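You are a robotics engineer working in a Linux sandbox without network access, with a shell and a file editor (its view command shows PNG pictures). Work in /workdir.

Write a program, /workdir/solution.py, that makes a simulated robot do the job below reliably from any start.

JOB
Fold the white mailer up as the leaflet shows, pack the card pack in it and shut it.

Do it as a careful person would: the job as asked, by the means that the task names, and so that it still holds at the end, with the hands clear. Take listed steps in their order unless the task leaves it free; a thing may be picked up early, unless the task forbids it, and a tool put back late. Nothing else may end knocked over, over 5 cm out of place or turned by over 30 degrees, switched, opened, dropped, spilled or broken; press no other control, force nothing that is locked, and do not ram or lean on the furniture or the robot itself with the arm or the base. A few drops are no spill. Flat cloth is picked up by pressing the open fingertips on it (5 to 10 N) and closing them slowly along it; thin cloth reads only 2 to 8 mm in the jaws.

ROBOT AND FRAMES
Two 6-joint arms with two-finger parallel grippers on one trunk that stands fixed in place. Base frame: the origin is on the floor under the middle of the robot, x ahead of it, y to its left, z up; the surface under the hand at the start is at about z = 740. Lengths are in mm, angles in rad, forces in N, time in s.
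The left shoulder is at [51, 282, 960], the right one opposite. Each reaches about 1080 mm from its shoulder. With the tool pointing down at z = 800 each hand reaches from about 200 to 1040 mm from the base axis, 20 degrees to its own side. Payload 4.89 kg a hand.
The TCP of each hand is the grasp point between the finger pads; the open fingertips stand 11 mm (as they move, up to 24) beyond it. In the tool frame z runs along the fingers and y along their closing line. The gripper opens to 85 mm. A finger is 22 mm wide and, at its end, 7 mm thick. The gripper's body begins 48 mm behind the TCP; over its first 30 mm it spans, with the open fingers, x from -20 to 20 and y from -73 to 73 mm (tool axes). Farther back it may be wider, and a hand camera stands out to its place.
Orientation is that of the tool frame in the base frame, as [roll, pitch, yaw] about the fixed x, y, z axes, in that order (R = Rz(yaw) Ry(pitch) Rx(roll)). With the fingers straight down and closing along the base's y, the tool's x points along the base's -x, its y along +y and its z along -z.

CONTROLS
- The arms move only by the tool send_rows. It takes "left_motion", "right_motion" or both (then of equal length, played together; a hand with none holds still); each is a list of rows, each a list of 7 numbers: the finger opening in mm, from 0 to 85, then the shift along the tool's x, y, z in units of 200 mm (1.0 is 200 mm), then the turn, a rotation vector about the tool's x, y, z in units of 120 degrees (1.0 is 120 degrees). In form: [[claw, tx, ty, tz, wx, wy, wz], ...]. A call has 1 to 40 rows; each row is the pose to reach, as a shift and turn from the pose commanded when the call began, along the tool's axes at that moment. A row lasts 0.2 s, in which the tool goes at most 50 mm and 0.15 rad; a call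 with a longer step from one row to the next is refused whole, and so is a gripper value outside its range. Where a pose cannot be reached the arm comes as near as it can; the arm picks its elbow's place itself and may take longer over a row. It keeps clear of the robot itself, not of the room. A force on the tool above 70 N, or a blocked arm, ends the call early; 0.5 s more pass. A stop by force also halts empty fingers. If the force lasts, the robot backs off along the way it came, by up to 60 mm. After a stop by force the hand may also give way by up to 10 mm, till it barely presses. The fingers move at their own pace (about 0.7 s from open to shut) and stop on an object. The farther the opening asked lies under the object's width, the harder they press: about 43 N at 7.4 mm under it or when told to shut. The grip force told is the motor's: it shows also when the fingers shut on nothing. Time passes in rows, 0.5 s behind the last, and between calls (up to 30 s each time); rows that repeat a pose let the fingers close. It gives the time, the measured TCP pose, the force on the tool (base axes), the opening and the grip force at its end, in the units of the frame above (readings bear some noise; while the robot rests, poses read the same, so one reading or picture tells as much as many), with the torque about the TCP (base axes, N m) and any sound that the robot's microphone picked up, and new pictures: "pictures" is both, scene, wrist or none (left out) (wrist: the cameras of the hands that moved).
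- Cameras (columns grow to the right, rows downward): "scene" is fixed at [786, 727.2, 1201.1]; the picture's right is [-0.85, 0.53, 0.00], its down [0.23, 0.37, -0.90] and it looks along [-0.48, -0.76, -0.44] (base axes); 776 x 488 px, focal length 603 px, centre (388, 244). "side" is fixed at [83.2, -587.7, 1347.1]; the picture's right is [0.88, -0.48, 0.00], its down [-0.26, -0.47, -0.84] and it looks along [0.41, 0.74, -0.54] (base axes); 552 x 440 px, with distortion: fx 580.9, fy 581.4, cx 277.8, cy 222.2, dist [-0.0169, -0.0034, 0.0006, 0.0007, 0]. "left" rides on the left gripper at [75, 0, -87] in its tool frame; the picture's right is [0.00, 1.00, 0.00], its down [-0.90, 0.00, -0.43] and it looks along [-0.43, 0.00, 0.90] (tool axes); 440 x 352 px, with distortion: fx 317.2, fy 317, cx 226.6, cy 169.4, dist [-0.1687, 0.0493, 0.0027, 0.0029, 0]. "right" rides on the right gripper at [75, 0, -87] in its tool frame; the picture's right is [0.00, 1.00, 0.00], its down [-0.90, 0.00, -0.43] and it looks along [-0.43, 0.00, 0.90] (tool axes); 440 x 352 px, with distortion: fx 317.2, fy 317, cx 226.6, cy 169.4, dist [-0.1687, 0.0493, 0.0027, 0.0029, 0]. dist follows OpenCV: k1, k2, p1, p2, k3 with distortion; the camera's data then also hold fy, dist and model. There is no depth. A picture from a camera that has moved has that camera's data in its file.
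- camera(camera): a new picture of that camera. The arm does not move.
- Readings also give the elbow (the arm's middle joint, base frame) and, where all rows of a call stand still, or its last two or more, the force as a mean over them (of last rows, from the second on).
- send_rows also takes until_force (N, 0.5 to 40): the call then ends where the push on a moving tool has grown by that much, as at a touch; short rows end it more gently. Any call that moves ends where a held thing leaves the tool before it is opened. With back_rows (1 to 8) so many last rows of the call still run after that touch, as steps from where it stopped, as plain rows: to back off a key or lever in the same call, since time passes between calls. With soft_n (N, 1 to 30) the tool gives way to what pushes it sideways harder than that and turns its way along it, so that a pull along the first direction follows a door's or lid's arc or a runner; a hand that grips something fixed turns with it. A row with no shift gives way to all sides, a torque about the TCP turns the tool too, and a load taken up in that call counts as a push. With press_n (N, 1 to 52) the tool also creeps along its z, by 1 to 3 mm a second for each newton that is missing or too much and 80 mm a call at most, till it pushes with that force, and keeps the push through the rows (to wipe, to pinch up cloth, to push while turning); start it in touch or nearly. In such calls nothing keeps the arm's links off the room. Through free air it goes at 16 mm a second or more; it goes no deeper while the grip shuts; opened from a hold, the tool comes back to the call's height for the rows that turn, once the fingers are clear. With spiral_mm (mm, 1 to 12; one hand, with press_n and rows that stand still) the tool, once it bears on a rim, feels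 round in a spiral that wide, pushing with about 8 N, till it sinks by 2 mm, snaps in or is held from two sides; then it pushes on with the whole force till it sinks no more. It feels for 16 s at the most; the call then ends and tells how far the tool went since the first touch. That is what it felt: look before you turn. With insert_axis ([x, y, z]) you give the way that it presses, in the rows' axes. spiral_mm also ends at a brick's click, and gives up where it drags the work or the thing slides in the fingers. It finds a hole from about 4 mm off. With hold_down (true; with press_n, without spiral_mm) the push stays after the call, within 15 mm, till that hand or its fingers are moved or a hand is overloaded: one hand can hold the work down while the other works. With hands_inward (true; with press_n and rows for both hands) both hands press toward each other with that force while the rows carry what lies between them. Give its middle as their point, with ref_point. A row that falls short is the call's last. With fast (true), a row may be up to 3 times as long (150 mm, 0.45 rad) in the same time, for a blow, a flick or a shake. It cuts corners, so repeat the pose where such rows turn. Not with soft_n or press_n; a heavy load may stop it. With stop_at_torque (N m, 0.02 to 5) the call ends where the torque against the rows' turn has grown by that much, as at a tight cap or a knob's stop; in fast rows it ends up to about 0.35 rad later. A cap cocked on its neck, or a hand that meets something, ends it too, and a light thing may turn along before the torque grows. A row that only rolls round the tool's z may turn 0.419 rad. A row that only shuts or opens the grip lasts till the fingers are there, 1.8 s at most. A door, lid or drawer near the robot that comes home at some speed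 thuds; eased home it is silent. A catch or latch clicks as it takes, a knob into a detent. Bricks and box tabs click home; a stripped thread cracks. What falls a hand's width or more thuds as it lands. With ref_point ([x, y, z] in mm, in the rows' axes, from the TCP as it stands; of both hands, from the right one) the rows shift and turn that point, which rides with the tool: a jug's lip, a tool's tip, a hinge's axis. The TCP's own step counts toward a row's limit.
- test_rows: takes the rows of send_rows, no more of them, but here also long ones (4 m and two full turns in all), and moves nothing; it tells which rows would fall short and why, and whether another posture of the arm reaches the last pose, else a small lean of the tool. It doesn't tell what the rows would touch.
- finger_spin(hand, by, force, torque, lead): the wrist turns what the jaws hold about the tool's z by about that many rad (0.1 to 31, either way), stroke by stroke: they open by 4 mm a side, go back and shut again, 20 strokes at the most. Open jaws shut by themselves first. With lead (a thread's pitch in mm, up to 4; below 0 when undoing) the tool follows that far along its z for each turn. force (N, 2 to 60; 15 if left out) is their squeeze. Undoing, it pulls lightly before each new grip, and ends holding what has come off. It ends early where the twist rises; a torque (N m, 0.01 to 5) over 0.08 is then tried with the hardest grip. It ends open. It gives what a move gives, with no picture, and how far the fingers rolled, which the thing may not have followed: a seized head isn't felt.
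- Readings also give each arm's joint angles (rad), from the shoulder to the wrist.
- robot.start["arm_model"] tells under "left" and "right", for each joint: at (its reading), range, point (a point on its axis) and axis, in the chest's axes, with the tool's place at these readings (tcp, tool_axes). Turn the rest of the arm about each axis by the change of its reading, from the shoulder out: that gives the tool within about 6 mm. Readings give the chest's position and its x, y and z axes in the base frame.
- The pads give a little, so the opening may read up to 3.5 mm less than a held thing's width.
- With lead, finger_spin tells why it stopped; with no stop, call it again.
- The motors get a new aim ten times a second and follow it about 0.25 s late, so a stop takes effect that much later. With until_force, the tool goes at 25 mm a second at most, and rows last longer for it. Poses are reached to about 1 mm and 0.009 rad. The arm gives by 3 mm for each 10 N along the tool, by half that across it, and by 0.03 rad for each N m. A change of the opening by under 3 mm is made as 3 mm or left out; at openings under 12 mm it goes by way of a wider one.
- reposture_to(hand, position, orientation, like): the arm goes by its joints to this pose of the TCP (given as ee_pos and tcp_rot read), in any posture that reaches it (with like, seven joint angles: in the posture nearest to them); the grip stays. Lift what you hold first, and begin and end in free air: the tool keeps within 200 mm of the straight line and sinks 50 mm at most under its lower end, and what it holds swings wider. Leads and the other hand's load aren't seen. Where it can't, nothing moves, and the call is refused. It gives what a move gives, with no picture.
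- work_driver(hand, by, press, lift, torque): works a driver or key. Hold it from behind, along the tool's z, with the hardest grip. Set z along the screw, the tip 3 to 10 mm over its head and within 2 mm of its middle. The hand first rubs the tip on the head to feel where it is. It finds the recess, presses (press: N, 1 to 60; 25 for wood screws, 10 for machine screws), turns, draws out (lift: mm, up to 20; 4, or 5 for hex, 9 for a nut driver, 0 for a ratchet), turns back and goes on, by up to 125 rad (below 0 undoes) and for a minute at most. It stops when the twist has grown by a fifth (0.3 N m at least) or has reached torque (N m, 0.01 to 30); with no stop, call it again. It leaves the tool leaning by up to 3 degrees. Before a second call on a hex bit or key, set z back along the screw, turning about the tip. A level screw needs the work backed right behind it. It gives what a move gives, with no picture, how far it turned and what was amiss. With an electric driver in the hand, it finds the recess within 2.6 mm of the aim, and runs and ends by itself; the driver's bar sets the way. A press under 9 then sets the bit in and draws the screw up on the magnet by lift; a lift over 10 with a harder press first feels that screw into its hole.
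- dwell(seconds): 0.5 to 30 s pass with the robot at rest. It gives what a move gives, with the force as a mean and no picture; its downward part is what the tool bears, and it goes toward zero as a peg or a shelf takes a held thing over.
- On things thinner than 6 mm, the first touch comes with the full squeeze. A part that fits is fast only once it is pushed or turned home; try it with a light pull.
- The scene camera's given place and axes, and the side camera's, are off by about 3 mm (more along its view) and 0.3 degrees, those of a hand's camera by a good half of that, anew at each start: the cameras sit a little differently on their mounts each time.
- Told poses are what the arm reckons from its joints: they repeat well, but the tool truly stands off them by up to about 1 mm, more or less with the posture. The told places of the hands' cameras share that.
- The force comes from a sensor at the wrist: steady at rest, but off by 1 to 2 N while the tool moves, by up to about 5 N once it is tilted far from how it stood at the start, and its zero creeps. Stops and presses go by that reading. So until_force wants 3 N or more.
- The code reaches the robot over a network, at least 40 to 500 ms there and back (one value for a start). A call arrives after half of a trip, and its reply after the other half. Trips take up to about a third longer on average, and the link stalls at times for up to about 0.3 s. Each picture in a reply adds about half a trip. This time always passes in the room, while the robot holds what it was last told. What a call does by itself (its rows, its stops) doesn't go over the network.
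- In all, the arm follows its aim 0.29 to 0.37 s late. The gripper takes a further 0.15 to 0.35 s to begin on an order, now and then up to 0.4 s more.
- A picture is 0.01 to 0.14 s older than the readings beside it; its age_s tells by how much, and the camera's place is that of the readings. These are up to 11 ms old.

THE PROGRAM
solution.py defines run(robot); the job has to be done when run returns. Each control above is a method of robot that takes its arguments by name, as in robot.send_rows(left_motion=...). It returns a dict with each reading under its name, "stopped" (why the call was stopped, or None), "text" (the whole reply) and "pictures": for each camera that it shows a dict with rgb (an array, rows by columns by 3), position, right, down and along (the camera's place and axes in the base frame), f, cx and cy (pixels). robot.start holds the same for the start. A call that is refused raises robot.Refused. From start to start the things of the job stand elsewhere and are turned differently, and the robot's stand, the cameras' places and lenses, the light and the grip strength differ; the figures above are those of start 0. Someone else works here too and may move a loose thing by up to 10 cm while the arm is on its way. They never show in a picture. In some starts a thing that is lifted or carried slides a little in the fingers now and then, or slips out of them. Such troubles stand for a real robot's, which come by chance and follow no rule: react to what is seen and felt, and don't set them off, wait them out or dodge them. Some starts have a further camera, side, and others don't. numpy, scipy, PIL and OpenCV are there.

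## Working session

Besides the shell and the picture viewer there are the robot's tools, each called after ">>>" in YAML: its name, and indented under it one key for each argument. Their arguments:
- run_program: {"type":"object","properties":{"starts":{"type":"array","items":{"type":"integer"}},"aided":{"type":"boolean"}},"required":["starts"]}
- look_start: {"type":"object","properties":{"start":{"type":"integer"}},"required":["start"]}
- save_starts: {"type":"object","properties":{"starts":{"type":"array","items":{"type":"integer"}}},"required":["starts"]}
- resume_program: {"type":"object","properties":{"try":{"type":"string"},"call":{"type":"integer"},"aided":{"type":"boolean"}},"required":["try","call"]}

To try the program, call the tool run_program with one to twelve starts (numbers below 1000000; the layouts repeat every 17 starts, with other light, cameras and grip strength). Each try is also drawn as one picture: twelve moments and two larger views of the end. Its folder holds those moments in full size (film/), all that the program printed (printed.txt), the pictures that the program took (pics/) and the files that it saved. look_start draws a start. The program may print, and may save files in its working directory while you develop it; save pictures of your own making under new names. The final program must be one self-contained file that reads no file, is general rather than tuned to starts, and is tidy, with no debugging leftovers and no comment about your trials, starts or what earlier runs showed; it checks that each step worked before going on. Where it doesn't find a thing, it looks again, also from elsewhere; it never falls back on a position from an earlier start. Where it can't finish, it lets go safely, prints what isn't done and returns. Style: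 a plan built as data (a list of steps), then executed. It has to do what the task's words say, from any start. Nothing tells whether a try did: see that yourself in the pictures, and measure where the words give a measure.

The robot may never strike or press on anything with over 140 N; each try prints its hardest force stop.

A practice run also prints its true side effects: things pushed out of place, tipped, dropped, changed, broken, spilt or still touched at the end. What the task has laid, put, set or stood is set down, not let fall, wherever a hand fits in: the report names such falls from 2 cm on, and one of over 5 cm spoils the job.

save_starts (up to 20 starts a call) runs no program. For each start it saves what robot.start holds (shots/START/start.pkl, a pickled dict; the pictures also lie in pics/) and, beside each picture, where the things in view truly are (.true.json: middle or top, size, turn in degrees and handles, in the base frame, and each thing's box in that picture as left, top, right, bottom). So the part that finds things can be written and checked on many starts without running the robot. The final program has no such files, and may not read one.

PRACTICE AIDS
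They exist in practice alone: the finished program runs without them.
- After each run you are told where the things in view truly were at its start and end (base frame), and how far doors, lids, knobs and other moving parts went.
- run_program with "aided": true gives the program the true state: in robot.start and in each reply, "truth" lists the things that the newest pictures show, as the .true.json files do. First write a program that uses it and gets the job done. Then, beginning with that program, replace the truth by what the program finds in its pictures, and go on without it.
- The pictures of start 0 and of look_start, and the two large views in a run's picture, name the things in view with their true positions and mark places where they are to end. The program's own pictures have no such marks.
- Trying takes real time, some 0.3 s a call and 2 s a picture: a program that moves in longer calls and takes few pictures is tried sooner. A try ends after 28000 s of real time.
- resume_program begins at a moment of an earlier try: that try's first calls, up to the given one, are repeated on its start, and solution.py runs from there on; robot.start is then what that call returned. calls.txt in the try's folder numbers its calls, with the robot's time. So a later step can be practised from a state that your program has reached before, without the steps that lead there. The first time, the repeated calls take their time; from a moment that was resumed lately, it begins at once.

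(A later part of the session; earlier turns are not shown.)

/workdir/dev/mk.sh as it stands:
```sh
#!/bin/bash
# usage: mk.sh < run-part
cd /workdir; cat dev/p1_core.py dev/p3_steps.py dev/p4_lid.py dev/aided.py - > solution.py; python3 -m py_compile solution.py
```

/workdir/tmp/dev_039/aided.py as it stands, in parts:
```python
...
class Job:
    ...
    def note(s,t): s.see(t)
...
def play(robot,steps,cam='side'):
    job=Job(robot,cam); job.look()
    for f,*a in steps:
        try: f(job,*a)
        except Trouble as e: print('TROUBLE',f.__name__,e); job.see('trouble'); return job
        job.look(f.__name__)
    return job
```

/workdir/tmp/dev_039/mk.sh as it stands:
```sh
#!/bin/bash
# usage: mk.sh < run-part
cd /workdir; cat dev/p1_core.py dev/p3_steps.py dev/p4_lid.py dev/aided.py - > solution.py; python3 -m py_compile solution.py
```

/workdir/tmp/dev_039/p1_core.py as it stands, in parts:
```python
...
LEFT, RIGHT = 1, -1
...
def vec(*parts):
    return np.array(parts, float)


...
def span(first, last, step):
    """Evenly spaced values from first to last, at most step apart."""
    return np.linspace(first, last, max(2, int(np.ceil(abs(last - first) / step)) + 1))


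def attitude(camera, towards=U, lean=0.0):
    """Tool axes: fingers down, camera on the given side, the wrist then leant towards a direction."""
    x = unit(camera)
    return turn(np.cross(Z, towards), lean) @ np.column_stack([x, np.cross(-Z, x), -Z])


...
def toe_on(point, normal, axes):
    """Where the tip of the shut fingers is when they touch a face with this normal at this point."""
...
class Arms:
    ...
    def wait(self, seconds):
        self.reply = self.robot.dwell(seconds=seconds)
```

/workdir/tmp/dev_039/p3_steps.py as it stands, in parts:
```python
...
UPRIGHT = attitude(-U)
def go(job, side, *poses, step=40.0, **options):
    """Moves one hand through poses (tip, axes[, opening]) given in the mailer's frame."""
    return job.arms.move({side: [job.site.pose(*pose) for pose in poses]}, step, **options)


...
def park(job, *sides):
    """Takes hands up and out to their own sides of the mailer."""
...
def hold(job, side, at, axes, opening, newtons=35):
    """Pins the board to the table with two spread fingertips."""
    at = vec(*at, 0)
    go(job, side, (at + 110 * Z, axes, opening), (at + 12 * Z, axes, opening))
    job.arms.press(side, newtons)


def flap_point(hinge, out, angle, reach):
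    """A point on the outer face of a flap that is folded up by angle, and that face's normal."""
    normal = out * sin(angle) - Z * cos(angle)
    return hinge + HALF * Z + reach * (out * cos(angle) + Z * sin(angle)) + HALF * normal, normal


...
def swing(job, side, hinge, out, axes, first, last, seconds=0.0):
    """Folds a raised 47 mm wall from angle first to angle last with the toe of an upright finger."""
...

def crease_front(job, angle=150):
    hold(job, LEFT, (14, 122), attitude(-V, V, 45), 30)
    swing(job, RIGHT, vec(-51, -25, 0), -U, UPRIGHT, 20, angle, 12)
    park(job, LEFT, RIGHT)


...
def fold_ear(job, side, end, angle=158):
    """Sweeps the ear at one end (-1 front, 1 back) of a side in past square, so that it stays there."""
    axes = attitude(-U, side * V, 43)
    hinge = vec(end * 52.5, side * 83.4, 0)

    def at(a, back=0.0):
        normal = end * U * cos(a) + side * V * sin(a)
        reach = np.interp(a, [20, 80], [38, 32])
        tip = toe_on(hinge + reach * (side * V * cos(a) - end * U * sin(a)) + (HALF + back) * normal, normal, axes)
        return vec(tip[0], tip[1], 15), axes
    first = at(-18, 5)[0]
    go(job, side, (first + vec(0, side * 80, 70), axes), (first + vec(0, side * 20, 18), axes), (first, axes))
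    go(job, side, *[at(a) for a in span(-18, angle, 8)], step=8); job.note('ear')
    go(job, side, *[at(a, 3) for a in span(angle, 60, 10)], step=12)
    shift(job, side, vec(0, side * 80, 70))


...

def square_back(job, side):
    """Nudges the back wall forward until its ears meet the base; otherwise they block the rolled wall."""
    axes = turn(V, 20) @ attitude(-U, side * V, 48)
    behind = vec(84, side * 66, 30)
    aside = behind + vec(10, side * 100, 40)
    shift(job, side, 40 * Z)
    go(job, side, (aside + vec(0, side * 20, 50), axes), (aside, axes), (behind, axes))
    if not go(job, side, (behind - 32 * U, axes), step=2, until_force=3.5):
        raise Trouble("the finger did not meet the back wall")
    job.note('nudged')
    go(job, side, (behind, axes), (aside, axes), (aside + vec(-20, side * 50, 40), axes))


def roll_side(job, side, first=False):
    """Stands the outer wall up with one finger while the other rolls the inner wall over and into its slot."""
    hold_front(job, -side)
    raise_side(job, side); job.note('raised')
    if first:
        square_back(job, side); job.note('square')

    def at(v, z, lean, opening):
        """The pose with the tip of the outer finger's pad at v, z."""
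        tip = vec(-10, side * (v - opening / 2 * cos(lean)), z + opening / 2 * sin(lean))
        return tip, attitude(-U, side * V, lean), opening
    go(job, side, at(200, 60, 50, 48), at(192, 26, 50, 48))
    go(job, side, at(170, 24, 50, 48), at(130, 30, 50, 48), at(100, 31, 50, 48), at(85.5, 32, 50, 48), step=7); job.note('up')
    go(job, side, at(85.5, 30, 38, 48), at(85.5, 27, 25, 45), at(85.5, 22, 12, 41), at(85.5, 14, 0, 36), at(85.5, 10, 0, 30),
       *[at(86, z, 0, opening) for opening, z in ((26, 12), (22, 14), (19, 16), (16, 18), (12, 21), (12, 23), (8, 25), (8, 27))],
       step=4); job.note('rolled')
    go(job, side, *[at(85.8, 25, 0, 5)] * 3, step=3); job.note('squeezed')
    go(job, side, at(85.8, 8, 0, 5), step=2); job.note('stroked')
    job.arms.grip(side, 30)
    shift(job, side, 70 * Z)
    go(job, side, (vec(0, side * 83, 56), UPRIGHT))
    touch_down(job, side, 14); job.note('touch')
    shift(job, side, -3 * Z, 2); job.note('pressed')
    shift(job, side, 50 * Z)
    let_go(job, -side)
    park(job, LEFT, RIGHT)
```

```bash
cd /workdir; ls runs; cat runs/030_start13/solution.py | sed -n '/def crease_walls/,/^def /p;/def overbend/,/^def /p'; cat dev/sim.py | head -150
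```

```text
002_start0
003_start0
004_start0
005_start0
006_start13
007_start13
008_start13
009_start13
010_start13
011_start13
012_start13
013_start13
014_start13
015_start13
016_start13
017_start13
018_start13
019_start13
020_start13
021_start13
022_start13
023_start13
024_start13
025_start13
026_start13
027_start13
028_start13
029_start13
030_start13
031_start13
032_start13
033_start13
034_start13
035_start13
036_start13
037_start13
038_start13
039_start13
def overbend(job, end, angle):
    """Presses the front (-1) or back (1) wall far over the base and holds it there so that it stays upright."""
    axes = attitude(-V, U, 30) if end > 0 else UPRIGHT
    hinge = vec(end * 51, -20, 0)
    if end < 0:
        return swing(job, RIGHT, hinge, -U, axes, 20, angle, 12)

    def at(a, back=0.0):
        return toe_on(*flap_point(hinge, U, a, 35), axes) + back * U, axes
    behind = at(90, 58)[0]
    aside = behind + vec(0, -170, 50)
    go(job, RIGHT, (aside + 50 * Z, attitude(-V)), (aside, axes), (behind + 10 * Z, axes))
    go(job, RIGHT, *[at(a) for a in span(90, angle, 5)], step=8)
    job.arms.wait(12); job.note('over')
    go(job, RIGHT, *[at(a, 3) for a in span(angle, 90, 8)], (behind, axes), step=12)
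    go(job, RIGHT, (aside, axes), (aside + 50 * Z, attitude(-V)))
    park(job, RIGHT)


def crease_walls(job, back=155, front=155):
def crease_walls(job, back=155, front=155):
    hold(job, LEFT, (0, 124), attitude(-V, V, 45), 30)
    overbend(job, 1, back); job.note('back')
    overbend(job, -1, front); job.note('front')
    park(job, LEFT, RIGHT)


def hold_front(job, side):
"""Local stand-in for the robot: floating grippers and a creasing blank (design aid only)."""
import numpy as np, mujoco, cv2, copy, pickle
from scipy.spatial.transform import Rotation as Rot
from scipy.spatial import ConvexHull
def rect(a,b,c,d): return [(a,c),(b,c),(b,d),(a,d)]
PAN=[('base',None,None,None,rect(-51,51,-85.8,85.8),0),
 ('F','base',(-51,0),(-1,0),rect(-98,-51,-83.4,83.4),167),('B','base',(51,0),(1,0),rect(51,98.1,-83.4,83.4),167),
 ('Lid','B',(98.1,0),(1,0),rect(98.1,197.7,-77.5,77.5),155),
 ('T','Lid',(197.7,0),(1,0),[(197.7,-73.5),(217,-73.5),(233,-67),(239.5,-51),(239.5,51),(233,67),(217,73.5),(197.7,73.5)],147)]
for n,s in(('l',1),('r',-1)):
    M=lambda P,f=1:[(f*u,s*v) for u,v in P]
    ear=[(52.8,83.4),(52.8,126.5),(57,130),(81,130),(95,105),(96.5,83.4)]
    PAN+=[(n+'fe','F',(-75,s*83.4),(0,s),M(ear,-1),44),(n+'be','B',(75,s*83.4),(0,s),M(ear),44),
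     (n+'W','Lid',(150,s*77.5),(0,s),M([(100.5,77.5),(103,88),(111,97),(124,107),(142,116.5),(179,116.5),(192,77.5)]),91),
     (n+'O','base',(0,s*85.8),(0,s),M(rect(-51,51,85.8,132.8)),102),(n+'T',n+'O',(0,s*132.8),(0,s),M(rect(-49,49,132.8,137.8)),100),
     (n+'I',n+'T',(0,s*137.8),(0,s),M([(-48.5,137.8),(48.5,137.8),(45.5,183),(-45.5,183)]),97)]
def ext(g): return float(np.interp(g,[0,20,40,55,70,85],[24.2,24.1,22.7,20.3,16.6,11.2]))
def S(a,k=1e-3): return ' '.join('%.6g'%x for x in np.ravel(a)*k)
def boxv(x,y,z): return [(a,b,c) for a in x for b in y for c in z]
class Refused(Exception): pass
class Sim:
    Refused=Refused
    def __init__(s,c=(360,130),yaw=0,pack=(420,-160,20),mu=0.5,mupad=1.0,leaf=605,ang={}):
        assets=[];s.verts={}
        def mesh(name,V,extra=''):
            assets.append(f'<mesh name="{name}" vertex="{S(V)}"/>'); return f'<geom name="{name}" type="mesh" mesh="{name}" {extra}/>'
        def body(name):
            _,par,hp,n,poly,L=[p for p in PAN if p[0]==name][0]
            V=[(u,v,z) for u,v in poly for z in(-.75,.75)]
            x=f'<body name="{name}" pos="{S([c[0],c[1],740.76]) if par is None else "0 0 0"}" euler="0 0 {yaw if par is None else 0}">'
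            if par is None: x+='<freejoint name="box"/>'
            else: x+=f'<joint name="{name}" pos="{S([*hp,0])}" axis="{n[1]} {-n[0]} 0" stiffness="{0.143*L/167}" damping="{0.002*L/167}" armature="4e-6"/>'
            x+=mesh(name,V,f'density="310" friction="{mu}"')
            return x+''.join(body(p[0]) for p in PAN if p[1]==name)+'</body>'
        def hand(h):
            G=f'condim="4" friction="{mupad} 0.008" priority="1" mass="0.01" contype="2" conaffinity="1"'; Hd='friction="0.5" mass="0.01" contype="2" conaffinity="1"'
            x=f'<body name="{h}" gravcomp="1"><inertial pos="0 0 0" mass="1" diaginertia="0.004 0.004 0.004"/>'
            for i,a in enumerate(('1 0 0','0 1 0','0 0 1')): x+=f'<joint name="{h}{i}" type="slide" axis="{a}" stiffness="3300" damping="120"/>'
            x+=f'<joint name="{h}b" type="ball" stiffness="33" damping="0.8"/>'
            cyl=lambda r,z0,z1:[(r*np.cos(a),r*np.sin(a),z) for a in np.arange(12)*np.pi/6 for z in(z0,z1)]
            x+=mesh(h+'_palm',boxv((-19,19),(-38,38),(-98,-48)),Hd)+mesh(h+'_body',cyl(39,-200,-98),Hd)+mesh(h+'_wrist',cyl(50,-300,-200),Hd)
            x+=mesh(h+'_cam',boxv((38,93),(-16,16),(-112,-74)),Hd)+mesh(h+'_aux',boxv((-55,-30),(-20,20),(-122,-85)),Hd)
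            for f,q in(('a',1),('b',-1)):
                x+=f'<body name="{h}{f}" gravcomp="1"><joint name="{h}{f}y" type="slide" axis="0 {q} 0" stiffness="6000" damping="80" armature="0.1"/><joint name="{h}{f}z" type="slide" axis="0 0 1" stiffness="60000" damping="150" armature="0.1"/>'
                x+=mesh(h+f+'_pad',boxv((-11,11),(0,q*6.5),(-37.5,-2.5))+boxv((-8.5,8.5),(0,q*6.5),(0,)),G)+mesh(h+f+'_back',boxv((-9,9),(q*1.5,q*12.5),(-42,-6)),Hd)+'</body>'
                x+=f'<body name="{h}{f}k" gravcomp="1"><joint name="{h}{f}k" type="slide" axis="0 {q} 0" stiffness="50000" damping="150" armature="0.1"/>'
                x+=mesh(h+f+'_kn',boxv((-13,13),(q*10,q*30),(-23,))+boxv((-13,13),(q*10,q*14),(-16,))+boxv((-19,19),(q*10,q*63),(-64,-76)),Hd)+'</body>'
            return x+'</body>'
        w=body('base')+hand('left')+hand('right')
        w+=f'<body name="pack" pos="{S([pack[0],pack[1],752])}" euler="0 0 {pack[2]}"><freejoint/>'+mesh('pack',boxv((-46,46),(-28,28),(-12,12)),'mass="0.09" friction="0.5"')+'</body>'
        w+=mesh('beam',boxv((-60,170),(-540,540),(737,797)),'')+mesh('leaflet',boxv((leaf,leaf+2),(-80,340),(740,))+boxv((leaf+193,leaf+195),(-80,340),(1005,)),'')
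        xml=f'''<mujoco><option timestep="0.001" integrator="implicitfast" cone="elliptic" impratio="100"><flag multiccd="enable"/></option><default><geom solref="0.003 1" solimp="0.99 0.999 0.0005"/></default>
        <asset>{''.join(assets)}</asset><worldbody><geom name="table" type="plane" size="2 2 .1" pos="0 0 .74" friction="{mu}"/>{w}</worldbody>
        <contact><exclude body1="lO" body2="lI"/><exclude body1="rO" body2="rI"/></contact></mujoco>'''
        s.xml=xml; s.load()
        s.H=[p[0] for p in PAN[1:]]; s.rest={n:0. for n in s.H}; s.anch={n:0. for n in s.H}; s.dirn={n:0 for n in s.H}; s.latched=set()
        for n,a in ang.items(): s.rest[n]=a; s.anch[n]=a/0.6+11.7; s.d.qpos[s.qa(n)]=np.radians(a)
        for n in 'lr':
            if ang.get(n+'I',0)>=89: s.latched.add(n)
        D=np.diag([-1.,1,-1]); s.cmd={'left':[np.array([553,252,1047.]),D,85.],'right':[np.array([546,-131,1017.]),D,85.]}
        s.aim={h:list(v) for h,v in s.cmd.items()}; s.t=0; s.film=[]; s.hits={}; s.F={h:np.zeros(3) for h in s.cmd}; s.trace=None; s.peak={}; s.fmax=0; s.near={}
        for h in s.cmd: s.drive(h,True)
        s.tick(); s.start=s.reply()
    def load(s): s.m=mujoco.MjModel.from_xml_string(s.xml); s.d=mujoco.MjData(s.m); s.gn=[s.m.geom(i).name for i in range(s.m.ngeom)]; s._qa={s.m.joint(i).name:s.m.jnt_qposadr[i] for i in range(s.m.njnt)}
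    def __getstate__(s): d=dict(s.__dict__); d['m']=None; d['d']=(s.d.qpos.copy(),s.d.qvel.copy(),s.m.qpos_spring.copy()); d['film']=[]; return d
    def __setstate__(s,d): s.__dict__=d; q,v,sp=d['d']; s.load(); s.d.qpos[:]=q; s.d.qvel[:]=v; s.m.qpos_spring[:]=sp; mujoco.mj_forward(s.m,s.d)
    def qa(s,n): return s._qa[n]
    def ang(s,n): return float(np.degrees(s.d.qpos[s.qa(n)]))
    def drive(s,h,jump=False):
        p,R,g=s.aim[h]; a=s.qa(h+'0'); q=s.m.qpos_spring
        q[a:a+3]=p/1000; mujoco.mju_mat2Quat(q[a+3:a+7],np.ravel(R))
        for f in 'ab':
            y=max(g,s.width(h)-7.4) if not jump else g
            q[s.qa(h+f+'y')]=y/2000; q[s.qa(h+f+'z')]=ext(s.width(h) if not jump else g)/1000; q[s.qa(h+f+'k')]=max(g,0)*0.14/1000
        if jump: s.d.qpos[a:a+13]=q[a:a+13]
    def width(s,h): return 1000*(s.d.qpos[s.qa(h+'ay')]+s.d.qpos[s.qa(h+'by')])
    def tick(s):
        for h in s.cmd:
            p,R,g=s.cmd[h]; a=s.aim[h]; k=0.08
            a[0]=a[0]+k*(p-a[0]); u,_,vt=np.linalg.svd(a[1]+k*(R-a[1])); a[1]=u@vt; a[2]+=np.clip(g-a[2],-1.2,1.2); s.drive(h)
        for n in s.H:
            th=s.ang(n); r=s.rest[n]
            s.anch[n]=max(s.anch[n],abs(th),11.7); up=0.4*s.anch[n]+7; s.rest[n]=min(max(r,th-up),th+max(11.7,0.38*up))
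            s.peak[n]=max(s.peak.get(n,0),th); s.m.qpos_spring[s.qa(n)]=np.radians(s.rest[n])
        for n in 'lr':
            if s.ang(n+'O')>84 and s.ang(n+'O')+s.ang(n+'T')+s.ang(n+'I')>266: s.latched.add(n)
            if n in s.latched:
                for k in 'OTI': j=s.m.joint(n+k); j.stiffness=3; j.damping=0.02; s.m.qpos_spring[s.qa(n+k)]=np.pi/2
        mujoco.mj_step(s.m,s.d,10); s.t+=0.01
        f=np.zeros(6); F={h:np.zeros(3) for h in s.cmd}
        con=s.d.contact; g=con.geom
        for i in np.nonzero((s.m.geom_contype[g]==2).any(1))[0] if len(g) else []:
            a,b=s.gn[g[i,0]],s.gn[g[i,1]]; mujoco.mj_contactForce(s.m,s.d,i,f); w=con.frame[i].reshape(3,3).T@f[:3]
            if s.m.geom_contype[g[i,0]]==2: a,b=b,a; w=-w
            F['left' if b[0]=='l' else 'right']+=w; k=b.replace('left','L').replace('right','R')+'>'+a; s.hits[k]=max(s.hits.get(k,0),f[0])
        for h in F: s.F[h]=0.7*s.F[h]+0.3*F[h]; s.fmax=max(s.fmax,np.linalg.norm(s.F[h]))
        if int(round(s.t*100))%20==0:
            X=s.d.geom_xpos; L=[i for i,n in enumerate(s.gn) if n.startswith('left')]; Rr=[i for i,n in enumerate(s.gn) if n.startswith('right')]; O=[s.gn.index('beam'),s.gn.index('leaflet')]
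            for tag,A,B in(('hh',L,Rr),('room',L+Rr,O)):
                for i in A:
                    for j in B:
                        if np.linalg.norm(X[i]-X[j])<s.m.geom_rbound[i]+s.m.geom_rbound[j]+0.04:
                            d=1000*mujoco.mj_geomDistance(s.m,s.d,i,j,0.04,None)
                            if d!=0 and d<s.near.get(tag,(39,))[0]: s.near[tag]=(round(d),s.gn[i],s.gn[j],round(s.t,1))
        if s.trace and int(round(s.t*100))%s.trace==0: s.snap()
    def pose(s,h): b=s.d.body(h); return b.xpos*1000,b.xmat.reshape(3,3).copy()
    def reply(s,stopped=None,**k):
        r=dict(t=round(s.t,2),stopped=stopped,text='',pictures={})
        for h in s.cmd:
            p,R=s.pose(h); r[h+'_ee_pos']=list(p); r[h+'_tcp_rot']=list(Rot.from_matrix(R).as_euler('xyz')); r[h+'_contact_force']=list(s.F[h].round(1)); r[h+'_width']=round(max(0,s.width(h)),1); r[h+'_finger_force']=0
        b=s.d.body('base'); R=b.xmat.reshape(3,3); k=s.d.body('pack'); Q=k.xmat.reshape(3,3)
        r['state']=dict(c=b.xpos*1000,yaw=np.degrees(np.arctan2(R[1,0],R[0,0])),tilt=np.degrees(np.arccos(min(1,R[2,2]))),ang={n:s.ang(n) for n in s.H},pack=(k.xpos*1000,np.degrees(np.arctan2(Q[1,0],Q[0,0]))))
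        return r
    def send_rows(s,left_motion=None,right_motion=None,pictures=None,until_force=None,press_n=None,hold_down=None,insert_axis=None,**kw):
        M={h:m for h,m in(('left',left_motion),('right',right_motion)) if m}; P0={h:list(s.cmd[h]) for h in M}; F0={h:s.F[h].copy() for h in M}; stopped=None; creep={h:0. for h in M}
        for i in range(len(next(iter(M.values())))):
            A={h:list(s.cmd[h]) for h in M}; T={}; n=20
            for h in M:
                r=np.array(M[h][i]); p,R,_=P0[h]; T[h]=(p+R@r[1:4]*200,R@Rot.from_rotvec(r[4:7]*2*np.pi/3).as_matrix(),r[0] if r[0]>0 else -7.4*(s.width(h)>0.3))
                if press_n: A[h][0]=A[h][0]-creep[h]*(R@np.array(insert_axis or [0,0,1.]))
                d=np.linalg.norm(T[h][0]-A[h][0]); assert d<=50.1,d
                if until_force: n=max(n,int(d/25*100))
            for j in range(1,n+1):
                for h in M:
                    u=j/n; p=A[h][0]+u*(T[h][0]-A[h][0])
                    if press_n:
                        ax=P0[h][1]@np.array(insert_axis or [0,0,1.]); creep[h]+=0.01*np.clip((press_n+s.F[h]@ax)*0.8,-20,20); p=p+creep[h]*ax
                    s.cmd[h]=[p,A[h][1]+u*(T[h][1]-A[h][1]) if j<n else T[h][1],T[h][2]]
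                s.tick()
                for h in M:
                    if until_force and np.linalg.norm(s.F[h]-F0[h])>until_force: stopped='the push grew by as much as was asked, row %d'%(i+1)
                    if np.linalg.norm(s.F[h])>70: stopped='force above 70 N, row %d'%(i+1)
                if stopped: break
            if stopped:
                for h in M: p,R=s.pose(h); s.cmd[h]=[p,R,s.cmd[h][2]]
                break
        for j in range(60): s.tick()
        return s.reply(stopped)
    def dwell(s,seconds):
        for j in range(int(min(seconds,1)*100)): s.tick()
        return s.reply()
    def camera(s,camera): return s.reply()
    def snap(s,tag=''): s.film.append((f'{s.t:.1f} {tag}',s.d.geom_xpos.copy(),s.d.geom_xmat.copy()))
    def report(s,tag=''):
        st=s.reply()['state']
        print(f"[{tag}] t={s.t:.0f} c={st['c'][:2].round(1)} yaw={st['yaw']:.1f} tilt={st['tilt']:.0f} |",' '.join(f'{n}={a:.0f}' for n,a in st['ang'].items() if abs(a)>=2),'| latched',*s.latched)
        h={k:v for k,v in s.hits.items() if v>0.05}
        if h: print('     hits',' '.join(f'{k}:{v:.1f}' for k,v in h.items()))
        if s.near: print('     near',s.near)
        s.hits={}; s.near={}
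```

View /workdir/start0/pics/000_scene.png

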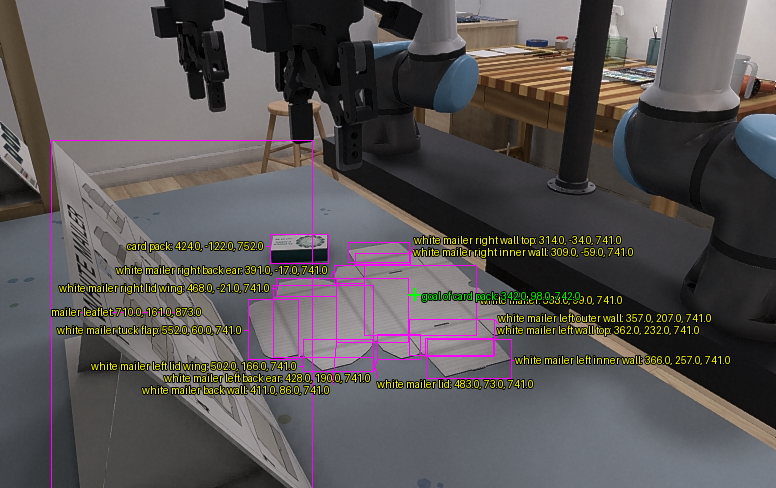

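```bash
cd /workdir; for r in 019 029 030 031 032; do echo == $r; cut -c1-230 runs/${r}_start13/printed.txt | head -50; done
```

```text
== 019
[1 look] t=0 [439.0, 173.0, 741.0] -3.0  F [0 0 0] [0 0 0] w 85 85
[2 park] t=3 [439.0, 173.0, 741.0] -3.0  F [ 0 -1  1] [ 0 -1  0] w 85 85
[3 start_front] t=42 [441.0, 173.0, 741.0] -2.0 F=51 F [0 0 0] [-1  0  0] w 49 0
reach 15.722842787052409
[4 over] t=76 [538.0, 170.0, 771.0] -2.0 F=-22 B=145 Lid=8 lfe=-14 lbe=-2 lO=-4 rO=-4 F [-5 -3 29] [ 8  4 11] w 0 2
[5 crease_back] t=96 [444.0, 173.0, 741.0] -2.0  F [0 0 0] [0 0 0] w 0 50
[6 over] t=125 [446.0, 173.0, 741.0] -1.0 F=148 B=75 lfe=-17 rfe=-17 lT=2 F [-1 -2 36] [-4  0  4] w 31 0
[7 crease_front] t=135 [446.0, 173.0, 741.0] -1.0 lfe=-6 rfe=-6 F [0 0 0] [-1 -1  0] w 30 0
[8 ear] t=151 [446.0, 173.0, 741.0] -1.0 F=90 B=75 lfe=-6 rfe=160 F [0 1 1] [ 4 -2  1] w 2 0
[9 ear] t=164 [446.0, 173.0, 741.0] -1.0 F=90 B=78 lfe=-6 rfe=84 rbe=156 F [1 1 1] [ 3 -1  1] w 2 0
[10 fold_ears] t=175 [446.0, 173.0, 741.0] -1.0 lfe=-6 rfe=84 rbe=82 F [ 0 -1  0] [ 0 -1  1] w 34 0
[11 ear] t=192 [446.0, 173.0, 741.0] -1.0 F=90 B=78 lfe=160 rfe=84 rbe=82 F [0 1 2] [ 2 -1  0] w 0 2
[12 ear] t=205 [447.0, 173.0, 741.0] -1.0 F=90 B=80 lfe=85 rfe=84 lbe=154 rbe=82 F [-1  1  2] [ 2 -2  1] w 0 2
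[13 fold_ears] t=216 [446.0, 173.0, 741.0] -1.0 lfe=85 rfe=84 lbe=82 rbe=82 F [ 0  0 -1] [-1  1  0] w 0 34
[14 under] t=232 [447.0, 175.0, 751.0] -1.0 F=89 B=80 lfe=84 rfe=84 lbe=81 rbe=82 lO=7 rO=8 rT=4 rI=4 F [0 1 1] [ 2 -2  0] w 2 0
[15 raised] t=241 [447.0, 174.0, 741.0] -1.0 F=89 B=80 lfe=84 rfe=86 lbe=81 rbe=82 rO=43 F [0 0 0] [2 0 1] w 2 0
[16 up] t=250 [447.0, 174.0, 741.0] -1.0 F=89 B=80 lfe=84 rfe=90 lbe=81 rbe=90 rO=90 rT=33 rI=25 F [0 2 0] [ 3 -2  2] w 2 48
[17 squeezed] t=258 [447.0, 175.0, 741.0] -1.0 F=89 B=82 lfe=84 rfe=90 lbe=81 rbe=90 rO=90 rT=70 rI=110 F [1 2 0] [ 0  0 10] w 2 6
[18 roll_side] t=268 [447.0, 175.0, 741.0] -1.0 lfe=84 rfe=86 lbe=81 rbe=82 rO=51 rT=39 rI=62 F [ 0 -1  0] [ 0 -1  0] w 34 30
== 029
[1 look] t=271 [447.0, 174.0, 744.0] 0.0 B=92 lfe=84 rfe=90 lbe=90 rbe=90 rO=90 rT=66 rI=114 F [2 2 4] [-1 -3  0] w 2 6
[2 down] t=272 [447.0, 175.0, 743.0] 0.0 B=92 lfe=84 rfe=90 lbe=90 rbe=90 rO=90 rT=66 rI=114 F [2 2 4] [ 0 -5  5] w 2 6
[ -7.2 -83.7  22.8] 25.1 6.5
[3 down] t=274 [447.0, 175.0, 743.0] 0.0 B=92 lfe=84 rfe=90 lbe=90 rbe=90 rO=90 rT=66 rI=114 F [3 2 2] [-2 -4 12] w 2 6
[ -7.1 -83.5  22.4] 26.0 6.5
[4 down] t=276 [447.0, 175.0, 742.0] 0.0 B=92 lfe=84 rfe=90 lbe=90 rbe=90 rO=90 rT=66 rI=114 F [3 2 0] [-2 -4 18] w 2 6
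[ -6.4 -83.4  20.3] 25.3 6.5
[5 down] t=277 [447.0, 175.0, 742.0] 0.0 B=92 lfe=84 rfe=90 lbe=90 rbe=90 rO=90 rT=66 rI=114 F [3 3 0] [-2 -8 26] w 2 6
[ -6.4 -83.3  20. ] 26.0 6.5
[6 down] t=280 [446.0, 175.0, 742.0] 0.0 F=91 B=92 lfe=84 rfe=90 lbe=90 rbe=90 rO=90 rT=67 rI=114 F [2 2 0] [-2 -4  6] w 2 6
[ -7.3 -82.8   7.6] 5.6 6.5
[7 down] t=281 [446.0, 175.0, 742.0] -1.0 F=91 B=92 lfe=84 rfe=90 lbe=90 rbe=90 rO=90 rT=66 rI=114 F [2 2 0] [-1 -3  6] w 2 6
[ -6.9 -82.9   3.4] 5.4 6.5
[8 g30] t=284 [447.0, 174.0, 743.0] 0.0 F=91 B=91 lfe=84 rfe=89 lbe=90 rbe=89 rO=89 rT=58 rI=105 F [ 1 -2 -1] [0 0 0] w 2 30
== 030
[1 look] t=96 [444.0, 173.0, 741.0] -2.0  F [0 0 0] [0 0 0] w 0 50
[2 over] t=127 [439.0, 173.0, 741.0] -4.0 F=46 B=147 lbe=-13 rbe=-13 lT=2 F [-4  0 35] [ 3 -3  3] w 31 0
[3 back] t=138 [439.0, 174.0, 741.0] -4.0 F=46 B=87 lT=2 F [-1 -1 33] [0 0 1] w 31 0
[4 over] t=161 [443.0, 174.0, 741.0] -3.0 F=155 B=87 lfe=-37 rfe=-37 lT=3 F [ 0  2 36] [-3  0  5] w 31 0
[5 front] t=166 [443.0, 174.0, 741.0] -3.0 F=93 B=87 lfe=-18 rfe=-18 lT=3 F [ 0  2 36] [ 0 -1  0] w 31 0
[6 crease_walls] t=172 [442.0, 174.0, 741.0] -3.0 lfe=-18 rfe=-18 F [0 0 0] [ 0 -1  0] w 30 0 stopped in row 3 (left hand): the held thing left the tool; the commanded pose is now the measured onet: 172.1
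[7 ear] t=189 [441.0, 173.0, 741.0] -3.0 F=90 B=86 lfe=-18 rfe=161 F [-1  1  1] [ 3 -1  2] w 2 0
[8 ear] t=203 [442.0, 174.0, 741.0] -3.0 F=90 B=80 lfe=-18 rfe=85 rbe=154 F [0 0 1] [ 3 -2  1] w 2 0
[9 fold_ears] t=214 [441.0, 173.0, 741.0] -3.0 lfe=-18 rfe=85 rbe=81 F [0 0 0] [0 0 0] w 34 0
[10 ear] t=231 [440.0, 174.0, 741.0] -3.0 F=90 B=80 lfe=162 rfe=85 rbe=81 F [-1  1  1] [ 1 -2  1] w 0 2
[11 ear] t=245 [440.0, 173.0, 741.0] -3.0 F=90 B=81 lfe=85 rfe=85 lbe=156 rbe=81 F [0 1 2] [ 2 -2  1] w 0 2
[12 fold_ears] t=256 [440.0, 174.0, 741.0] -3.0 lfe=85 rfe=85 lbe=82 rbe=81 F [0 0 0] [0 0 0] w 0 34
[13 under] t=273 [440.0, 175.0, 751.0] -3.0 F=90 B=81 lfe=85 rfe=85 lbe=82 rbe=81 lO=6 rO=9 rT=5 rI=4 F [0 0 0] [ 2 -2  1] w 2 0
[14 raised] t=282 [440.0, 174.0, 741.0] -3.0 F=90 B=81 lfe=85 rfe=86 lbe=82 rbe=81 rO=43 F [0 0 1] [ 2 -1  2] w 2 0
[15 up] t=290 [440.0, 175.0, 741.0] -3.0 F=90 B=80 lfe=85 rfe=90 lbe=82 rbe=90 rO=91 rT=33 rI=25 F [0 2 0] [ 4 -2  1] w 2 48
[16 rolled] t=295 [441.0, 175.0, 745.0] -3.0 F=92 B=83 lfe=85 rfe=90 lbe=82 rbe=90 rO=90 rT=72 rI=107 F [0 3 2] [ 0 -3 -2] w 2 7
[17 squeezed] t=298 [440.0, 174.0, 744.0] -3.0 F=92 B=83 lfe=85 rfe=90 lbe=82 rbe=90 rO=90 rT=73 rI=108 F [1 2 1] [-1 -2  0] w 2 6
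[18 stroked] t=301 [440.0, 175.0, 741.0] -3.0 F=90 B=83 lfe=85 rfe=90 lbe=82 rbe=90 rO=90 rT=76 rI=104 F [ 0  2 -2] [ 0 -2  6] w 2 6
[19 touch] t=308 [440.0, 175.0, 741.0] -3.0 F=90 B=83 lfe=85 rfe=90 lbe=82 rbe=89 rO=90 rT=81 rI=98 F [0 0 1] [ 0 -2  2] w 2 0
[20 pressed] t=310 [440.0, 175.0, 741.0] -3.0 F=90 B=83 lfe=85 rfe=90 lbe=82 rbe=90 rO=90 rT=83 rI=96 F [0 0 0] [ 0 -2  7] w 2 0
[21 roll_side] t=318 [440.0, 175.0, 741.0] -3.0 lfe=85 rfe=89 lbe=82 rbe=89 rO=89 rT=83 rI=96 F [0 0 0] [ 0 -2  0] w 34 0
[22 under] t=335 [441.0, 173.0, 751.0] -3.0 F=90 B=83 lfe=85 rfe=89 lbe=82 rbe=89 lO=8 rO=89 lT=4 rT=82 lI=4 rI=97 F [0 1 1] [ 3 -2  2] w 0 2
[23 raised] t=344 [440.0, 174.0, 741.0] -3.0 F=90 B=83 lfe=86 rfe=89 lbe=82 rbe=89 lO=43 rO=89 rT=82 rI=97 F [0 1 1] [ 2 -1  2] w 0 2
[24 up] t=352 [440.0, 173.0, 741.0] -3.0 F=90 B=83 lfe=90 rfe=89 lbe=90 rbe=89 lO=90 rO=89 lT=33 rT=82 lI=24 rI=97 F [0 1 2] [ 2 -3  1] w 48 2
[25 rolled] t=358 [441.0, 174.0, 745.0] -3.0 F=92 B=84 lfe=90 rfe=90 lbe=89 rbe=89 lO=90 rO=89 lT=77 rT=82 lI=103 rI=97 F [-1  0 -1] [4 0 2] w 7 2 stopped in row 20 (left hand): the held thing left the tool; the commanded pose is 
[26 squeezed] t=361 [441.0, 174.0, 744.0] -3.0 F=91 B=84 lfe=90 rfe=89 lbe=89 rbe=89 lO=90 rO=89 lT=78 rT=82 lI=102 rI=97 F [-2 -3  1] [4 2 1] w 7 2
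[27 stroked] t=364 [440.0, 174.0, 741.0] -3.0 F=90 B=84 lfe=89 rfe=89 lbe=89 rbe=89 lO=90 rO=89 lT=83 rT=82 lI=97 rI=97 F [ 0 -4  6] [ 2  1 -2] w 6 2
[28 touch] t=372 [440.0, 173.0, 741.0] -3.0 F=90 lfe=89 rfe=89 lbe=89 rbe=89 lO=89 rO=89 lT=88 rT=82 lI=91 rI=97 F [0 0 0] [ 2 -1  1] w 0 2 heard: click
[29 pressed] t=373 [440.0, 173.0, 741.0] -3.0 F=90 lfe=89 rfe=89 lbe=89 rbe=89 lO=90 rO=89 lT=88 rT=82 lI=91 rI=97 F [-2  0  8] [ 2 -1  0] w 0 2
[30 roll_side] t=381 [440.0, 173.0, 741.0] -3.0 lfe=89 rfe=89 lbe=89 rbe=89 lO=89 rO=89 lT=88 rT=82 lI=91 rI=97 F [ 0 -1  0] [0 0 0] w 0 34
== 031
[1 look] t=216 [446.0, 173.0, 741.0] -1.0 lfe=85 rfe=84 lbe=82 rbe=82 F [0 0 0] [0 1 0] w 0 34
[2 nudged] t=232 [443.0, 173.0, 741.0] -2.0 F=78 B=92 lfe=85 rfe=84 lbe=82 rbe=82 F [-1  1  0] [ 4 -2  1] w 2 0
[3 square] t=235 [443.0, 173.0, 741.0] -1.0 F=78 B=86 lfe=85 rfe=84 lbe=82 rbe=82 F [0 1 0] [ 4 -2  1] w 2 0
[4 under] t=243 [443.0, 174.0, 751.0] -1.0 F=78 B=85 lfe=84 rfe=84 lbe=81 rbe=82 lO=7 rO=8 rT=5 rI=4 F [0 1 1] [ 3 -1  0] w 2 0
[5 raised] t=252 [444.0, 173.0, 741.0] -1.0 F=78 B=83 lfe=84 rfe=84 lbe=81 rbe=82 rO=44 F [0 1 0] [ 2 -1  0] w 2 0
[6 up] t=260 [444.0, 173.0, 741.0] -1.0 F=78 B=81 lfe=84 rfe=108 lbe=81 rbe=115 rO=94 rT=27 rI=25 F [ 0  2 -1] [ 4 -3  2] w 2 48
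[7 rolled] t=266 [444.0, 172.0, 747.0] -1.0 F=80 B=77 lfe=84 rfe=90 lbe=81 rbe=90 lO=3 rO=90 rT=50 rI=123 F [-1  3  5] [ 0 -4 -4] w 2 10
[8 squeezed] t=267 [444.0, 172.0, 747.0] -1.0 F=80 B=78 lfe=84 rfe=90 lbe=81 rbe=90 lO=3 rO=90 rT=54 rI=124 F [0 3 6] [ 0 -4 -3] w 2 7
[9 stroked] t=270 [444.0, 174.0, 742.0] -1.0 F=80 B=80 lfe=84 rfe=90 lbe=81 rbe=90 rO=90 rT=58 rI=121 F [2 3 2] [-1 -5 11] w 2 7
[10 touch] t=278 [444.0, 173.0, 741.0] -1.0 F=78 B=80 lfe=84 rfe=84 lbe=81 rbe=82 rO=33 rT=35 rI=87 F [0 0 0] [ 0 -2  2] w 2 0
[11 pressed] t=280 [443.0, 173.0, 741.0] -1.0 F=78 B=80 lfe=84 rfe=85 lbe=81 rbe=82 rO=33 rT=35 rI=88 F [0 0 0] [-1 -2  7] w 2 0
[12 roll_side] t=288 [443.0, 173.0, 741.0] -1.0 lfe=84 rfe=84 lbe=81 rbe=82 rO=41 rT=30 rI=71 F [0 0 0] [ 0 -1  0] w 34 0
[13 under] t=305 [442.0, 173.0, 752.0] -1.0 F=78 B=80 lfe=84 rfe=84 lbe=81 rbe=82 lO=8 rO=41 lT=4 rT=30 lI=4 rI=71 F [0 1 0] [ 2 -1  2] w 0 2
[14 raised] t=314 [442.0, 174.0, 741.0] -1.0 F=78 B=80 lfe=85 rfe=84 lbe=82 rbe=82 lO=44 rO=41 rT=30 rI=71 F [0 0 0] [ 3 -1  2] w 0 2
[15 up] t=322 [443.0, 173.0, 741.0] -1.0 F=78 B=79 lfe=114 rfe=84 lbe=117 rbe=82 lO=95 rO=41 lT=26 rT=30 lI=24 rI=71 F [0 1 2] [ 2 -2  1] w 48 2
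[16 rolled] t=328 [443.0, 176.0, 748.0] -1.0 F=79 B=79 lfe=89 rfe=84 lbe=89 rbe=82 lO=90 rO=41 lT=56 rT=30 lI=118 rI=71 F [ 0  2 -5] [ 2 -4  6] w 10 2
[17 squeezed] t=330 [443.0, 175.0, 748.0] -1.0 F=80 B=80 lfe=90 rfe=84 lbe=90 rbe=82 lO=90 rO=41 lT=58 rT=30 lI=120 rI=71 F [-1  3 -3] [ 3 -3  5] w 8 2
[18 stroked] t=333 [442.0, 173.0, 742.0] -1.0 F=81 B=81 lfe=90 rfe=84 lbe=90 rbe=82 lO=90 rO=41 lT=58 rT=30 lI=122 rI=71 F [-1  0  8] [4 0 1] w 6 2
[19 touch] t=341 [442.0, 174.0, 741.0] -1.0 F=78 lfe=84 rfe=84 lbe=82 rbe=82 lO=32 rO=41 lT=36 rT=30 lI=87 rI=71 F [ 0 -1  1] [ 2 -1  2] w 0 2
[20 pressed] t=343 [442.0, 174.0, 741.0] -1.0 F=78 lfe=84 rfe=84 lbe=82 rbe=82 lO=32 rO=41 lT=36 rT=30 lI=87 rI=71 F [-2  0  8] [3 0 0] w 0 2
[21 roll_side] t=351 [442.0, 174.0, 741.0] -1.0 lfe=84 rfe=84 lbe=82 rbe=82 lO=40 rO=41 lT=31 rT=30 lI=72 rI=71 F [0 0 0] [ 0 -1  0] w 0 34
== 032
[1 look] t=216 [446.0, 173.0, 741.0] -1.0 lfe=85 rfe=84 lbe=82 rbe=82 F [0 0 0] [0 1 0] w 0 34
[2 under] t=233 [444.0, 174.0, 751.0] -1.0 F=89 B=80 lfe=84 rfe=84 lbe=81 rbe=82 lO=7 rO=9 rT=4 rI=4 F [1 0 1] [ 4 -1  1] w 2 0
[3 raised] t=242 [445.0, 173.0, 741.0] -1.0 F=89 B=80 lfe=84 rfe=85 lbe=81 rbe=82 rO=43 F [0 1 1] [2 0 0] w 2 0
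[4 nudged] t=251 [442.0, 173.0, 741.0] -2.0 F=89 B=92 lfe=84 rfe=86 lbe=81 rbe=88 rO=42 F [-1  1  0] [ 4 -2  1] w 2 0
[5 square] t=254 [443.0, 173.0, 741.0] -2.0 F=89 B=86 lfe=84 rfe=85 lbe=81 rbe=82 F [0 0 0] [ 3 -2  0] w 2 0
[6 up] t=261 [443.0, 174.0, 741.0] -1.0 F=89 B=82 lfe=84 rfe=89 lbe=81 rbe=89 rO=87 rT=-3 rI=3 F [0 2 1] [ 5 -4  4] w 2 49
[7 rolled] t=267 [443.0, 174.0, 741.0] -2.0 F=89 B=82 lfe=84 rfe=89 lbe=81 rbe=88 rO=80 rT=4 rI=59 F [-1  1  0] [ 0 -2  6] w 2 38
[8 squeezed] t=268 [443.0, 174.0, 741.0] -2.0 F=89 B=82 lfe=84 rfe=89 lbe=81 rbe=87 rO=78 rT=6 rI=60 F [0 2 1] [ 0 -3  9] w 2 38
[9 stroked] t=272 [443.0, 174.0, 741.0] -1.0 F=89 B=82 lfe=84 rfe=88 lbe=81 rbe=86 rO=74 rI=90 F [0 2 1] [-1 -5 10] w 2 48
[10 touch] t=285 [444.0, 177.0, 742.0] -1.0 F=89 B=81 lfe=84 rfe=87 lbe=81 rbe=82 rO=57 rT=12 rI=59 F [1 4 2] [-2 -9 13] w 2 12 stopped in row 2 (right hand): the held thing left the tool; the commanded pose is now the measured on
[11 pressed] t=286 [444.0, 177.0, 742.0] 0.0 F=89 B=81 lfe=84 rfe=87 lbe=81 rbe=82 rO=57 rT=14 rI=58 F [1 5 2] [ -3 -13  19] w 2 12
[12 roll_side] t=296 [428.0, 126.0, 741.0] -1.0 F=88 rfe=85 rbe=82 rO=46 rI=27 F [ 0 -1 -1] [ 0 -1  0] w 34 0 stopped in row 6 (right hand): the held thing left the tool; the commanded pose is now the measured onet: 296.4
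[13 under] t=313 [428.0, 125.0, 751.0] -1.0 F=89 B=80 lfe=84 rfe=86 lbe=81 rbe=82 lO=8 rO=46 lT=4 lI=4 rI=27 F [1 1 0] [ 3 -1  2] w 0 2
[14 raised] t=322 [428.0, 127.0, 741.0] -1.0 F=89 B=79 lfe=85 rfe=86 lbe=82 rbe=82 lO=43 rO=46 rI=27 F [0 0 0] [ 2 -1  1] w 0 2
[15 up] t=330 [428.0, 126.0, 741.0] -1.0 F=89 B=79 lfe=90 rfe=86 lbe=91 rbe=82 lO=91 rO=46 lT=33 lI=25 rI=27 F [0 1 2] [ 2 -3  1] w 48 2
[16 rolled] t=335 [429.0, 127.0, 748.0] -1.0 F=92 B=81 lfe=90 rfe=88 lbe=90 rbe=82 lO=90 rO=46 lT=66 lI=113 rI=27 F [ 1  3 -5] [ 2 -5  6] w 7 2
[17 squeezed] t=338 [429.0, 127.0, 747.0] -1.0 F=92 B=81 lfe=90 rfe=88 lbe=90 rbe=82 lO=90 rO=46 lT=64 lI=115 rI=27 F [ 0  0 -4] [ 3 -3  4] w 7 2
[18 stroked] t=341 [428.0, 126.0, 741.0] -1.0 F=89 B=82 lfe=90 rfe=86 lbe=90 rbe=82 lO=90 rO=46 lT=64 lI=116 rI=27 F [0 2 7] [ 3 -2  1] w 6 2
[19 touch] t=348 [428.0, 126.0, 741.0] -1.0 F=89 lfe=85 rfe=86 lbe=82 rbe=82 lO=34 rO=46 lT=41 lI=81 rI=27 F [ 1 -1  0] [ 1 -2  1] w 0 2
[20 pressed] t=350 [428.0, 126.0, 741.0] -1.0 F=89 lfe=85 rfe=86 lbe=82 rbe=82 lO=34 rO=46 lT=41 lI=82 rI=27 F [-1  0  7] [ 2 -2  1] w 0 2
[21 roll_side] t=358 [428.0, 126.0, 741.0] -1.0 lfe=85 rfe=86 lbe=82 rbe=82 lO=40 rO=46 lT=35 lI=68 rI=27 F [0 0 1] [ 0 -1  0] w 0 34 stopped in row 2 (left hand): the held thing left the tool; the commanded pose is now the measur
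```

```bash
cd /workdir; python3 - <<'E'
import re
s=open('dev/p3_steps.py').read()
a=s.index('def crease_front'); b=s.index('def hold_front')
s=s[:a]+'''def overbend_back(job, angle):
    """Presses the back wall far down over the base, so that it springs back no farther than upright."""
    axes, hinge = attitude(-V, U, 30), vec(51, 25, 0)

    def at(a, back=0.0):
        return toe_on(*flap_point(hinge, U, a, 35), axes) + back * U, axes
    behind = at(90, 58)[0]
    aside = behind + vec(0, -215, 50)
    go(job, RIGHT, (aside + 50 * Z, attitude(-V)), (aside, axes), (behind + 10 * Z, axes))
    go(job, RIGHT, *[at(a) for a in span(90, angle, 5)], step=8)
    job.arms.wait(12); job.note('over')
    go(job, RIGHT, *[at(a, 3) for a in span(angle, 90, 8)], (behind, axes), step=12)
    go(job, RIGHT, (aside, axes), (aside + 50 * Z, attitude(-V)))
    park(job, RIGHT)


def crease_walls(job, back=170, front=150):
    hold(job, LEFT, (0, 156), attitude(-V, V, 40), 60)
    overbend_back(job, back); job.note('back')
    swing(job, RIGHT, vec(-51, 25, 0), -U, UPRIGHT, 20, front, 12); job.note('front')
    park(job, LEFT, RIGHT)


'''+s[b:]
s=s.replace("""    first = at(-18, 5)[0]
""","""    begin = -18 if end < 0 else -42
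    first = at(begin, 5)[0]
""").replace("span(-18, angle, 8)","span(begin, angle, 8)")
a=s.index('def square_back'); b=s.index('def roll_side')
s=s[:a]+s[b:]
s=s.replace("""    if first:
        square_back(job, side); job.note('square')
""","").replace("def roll_side(job, side, first=False)","def roll_side(job, side)")
s=s.replace("""    go(job, side, at(200, 60, 50, 48), at(192, 26, 50, 48))
    go(job, side, at(170, 24, 50, 48), at(130, 30, 50, 48), at(100, 31, 50, 48), at(85.5, 32, 50, 48), step=7); job.note('up')
""","""    go(job, side, at(205, 60, 50, 24), at(195, 20, 50, 24))
    go(job, side, at(152, 18, 50, 24), at(136, 22, 50, 36), at(120, 28, 50, 48), at(100, 31, 50, 48), at(85.5, 32, 50, 48), step=7); job.note('up')
""")
open('dev/p3_steps.py','w').write(s)
E
dev/mk.sh <<'E'
def run(robot):
    play(robot,[(crease_walls,170,150),(fold_ears,RIGHT),(fold_ears,LEFT),(roll_side,RIGHT),(roll_side,LEFT)])
E
```

```text
(no output)
```

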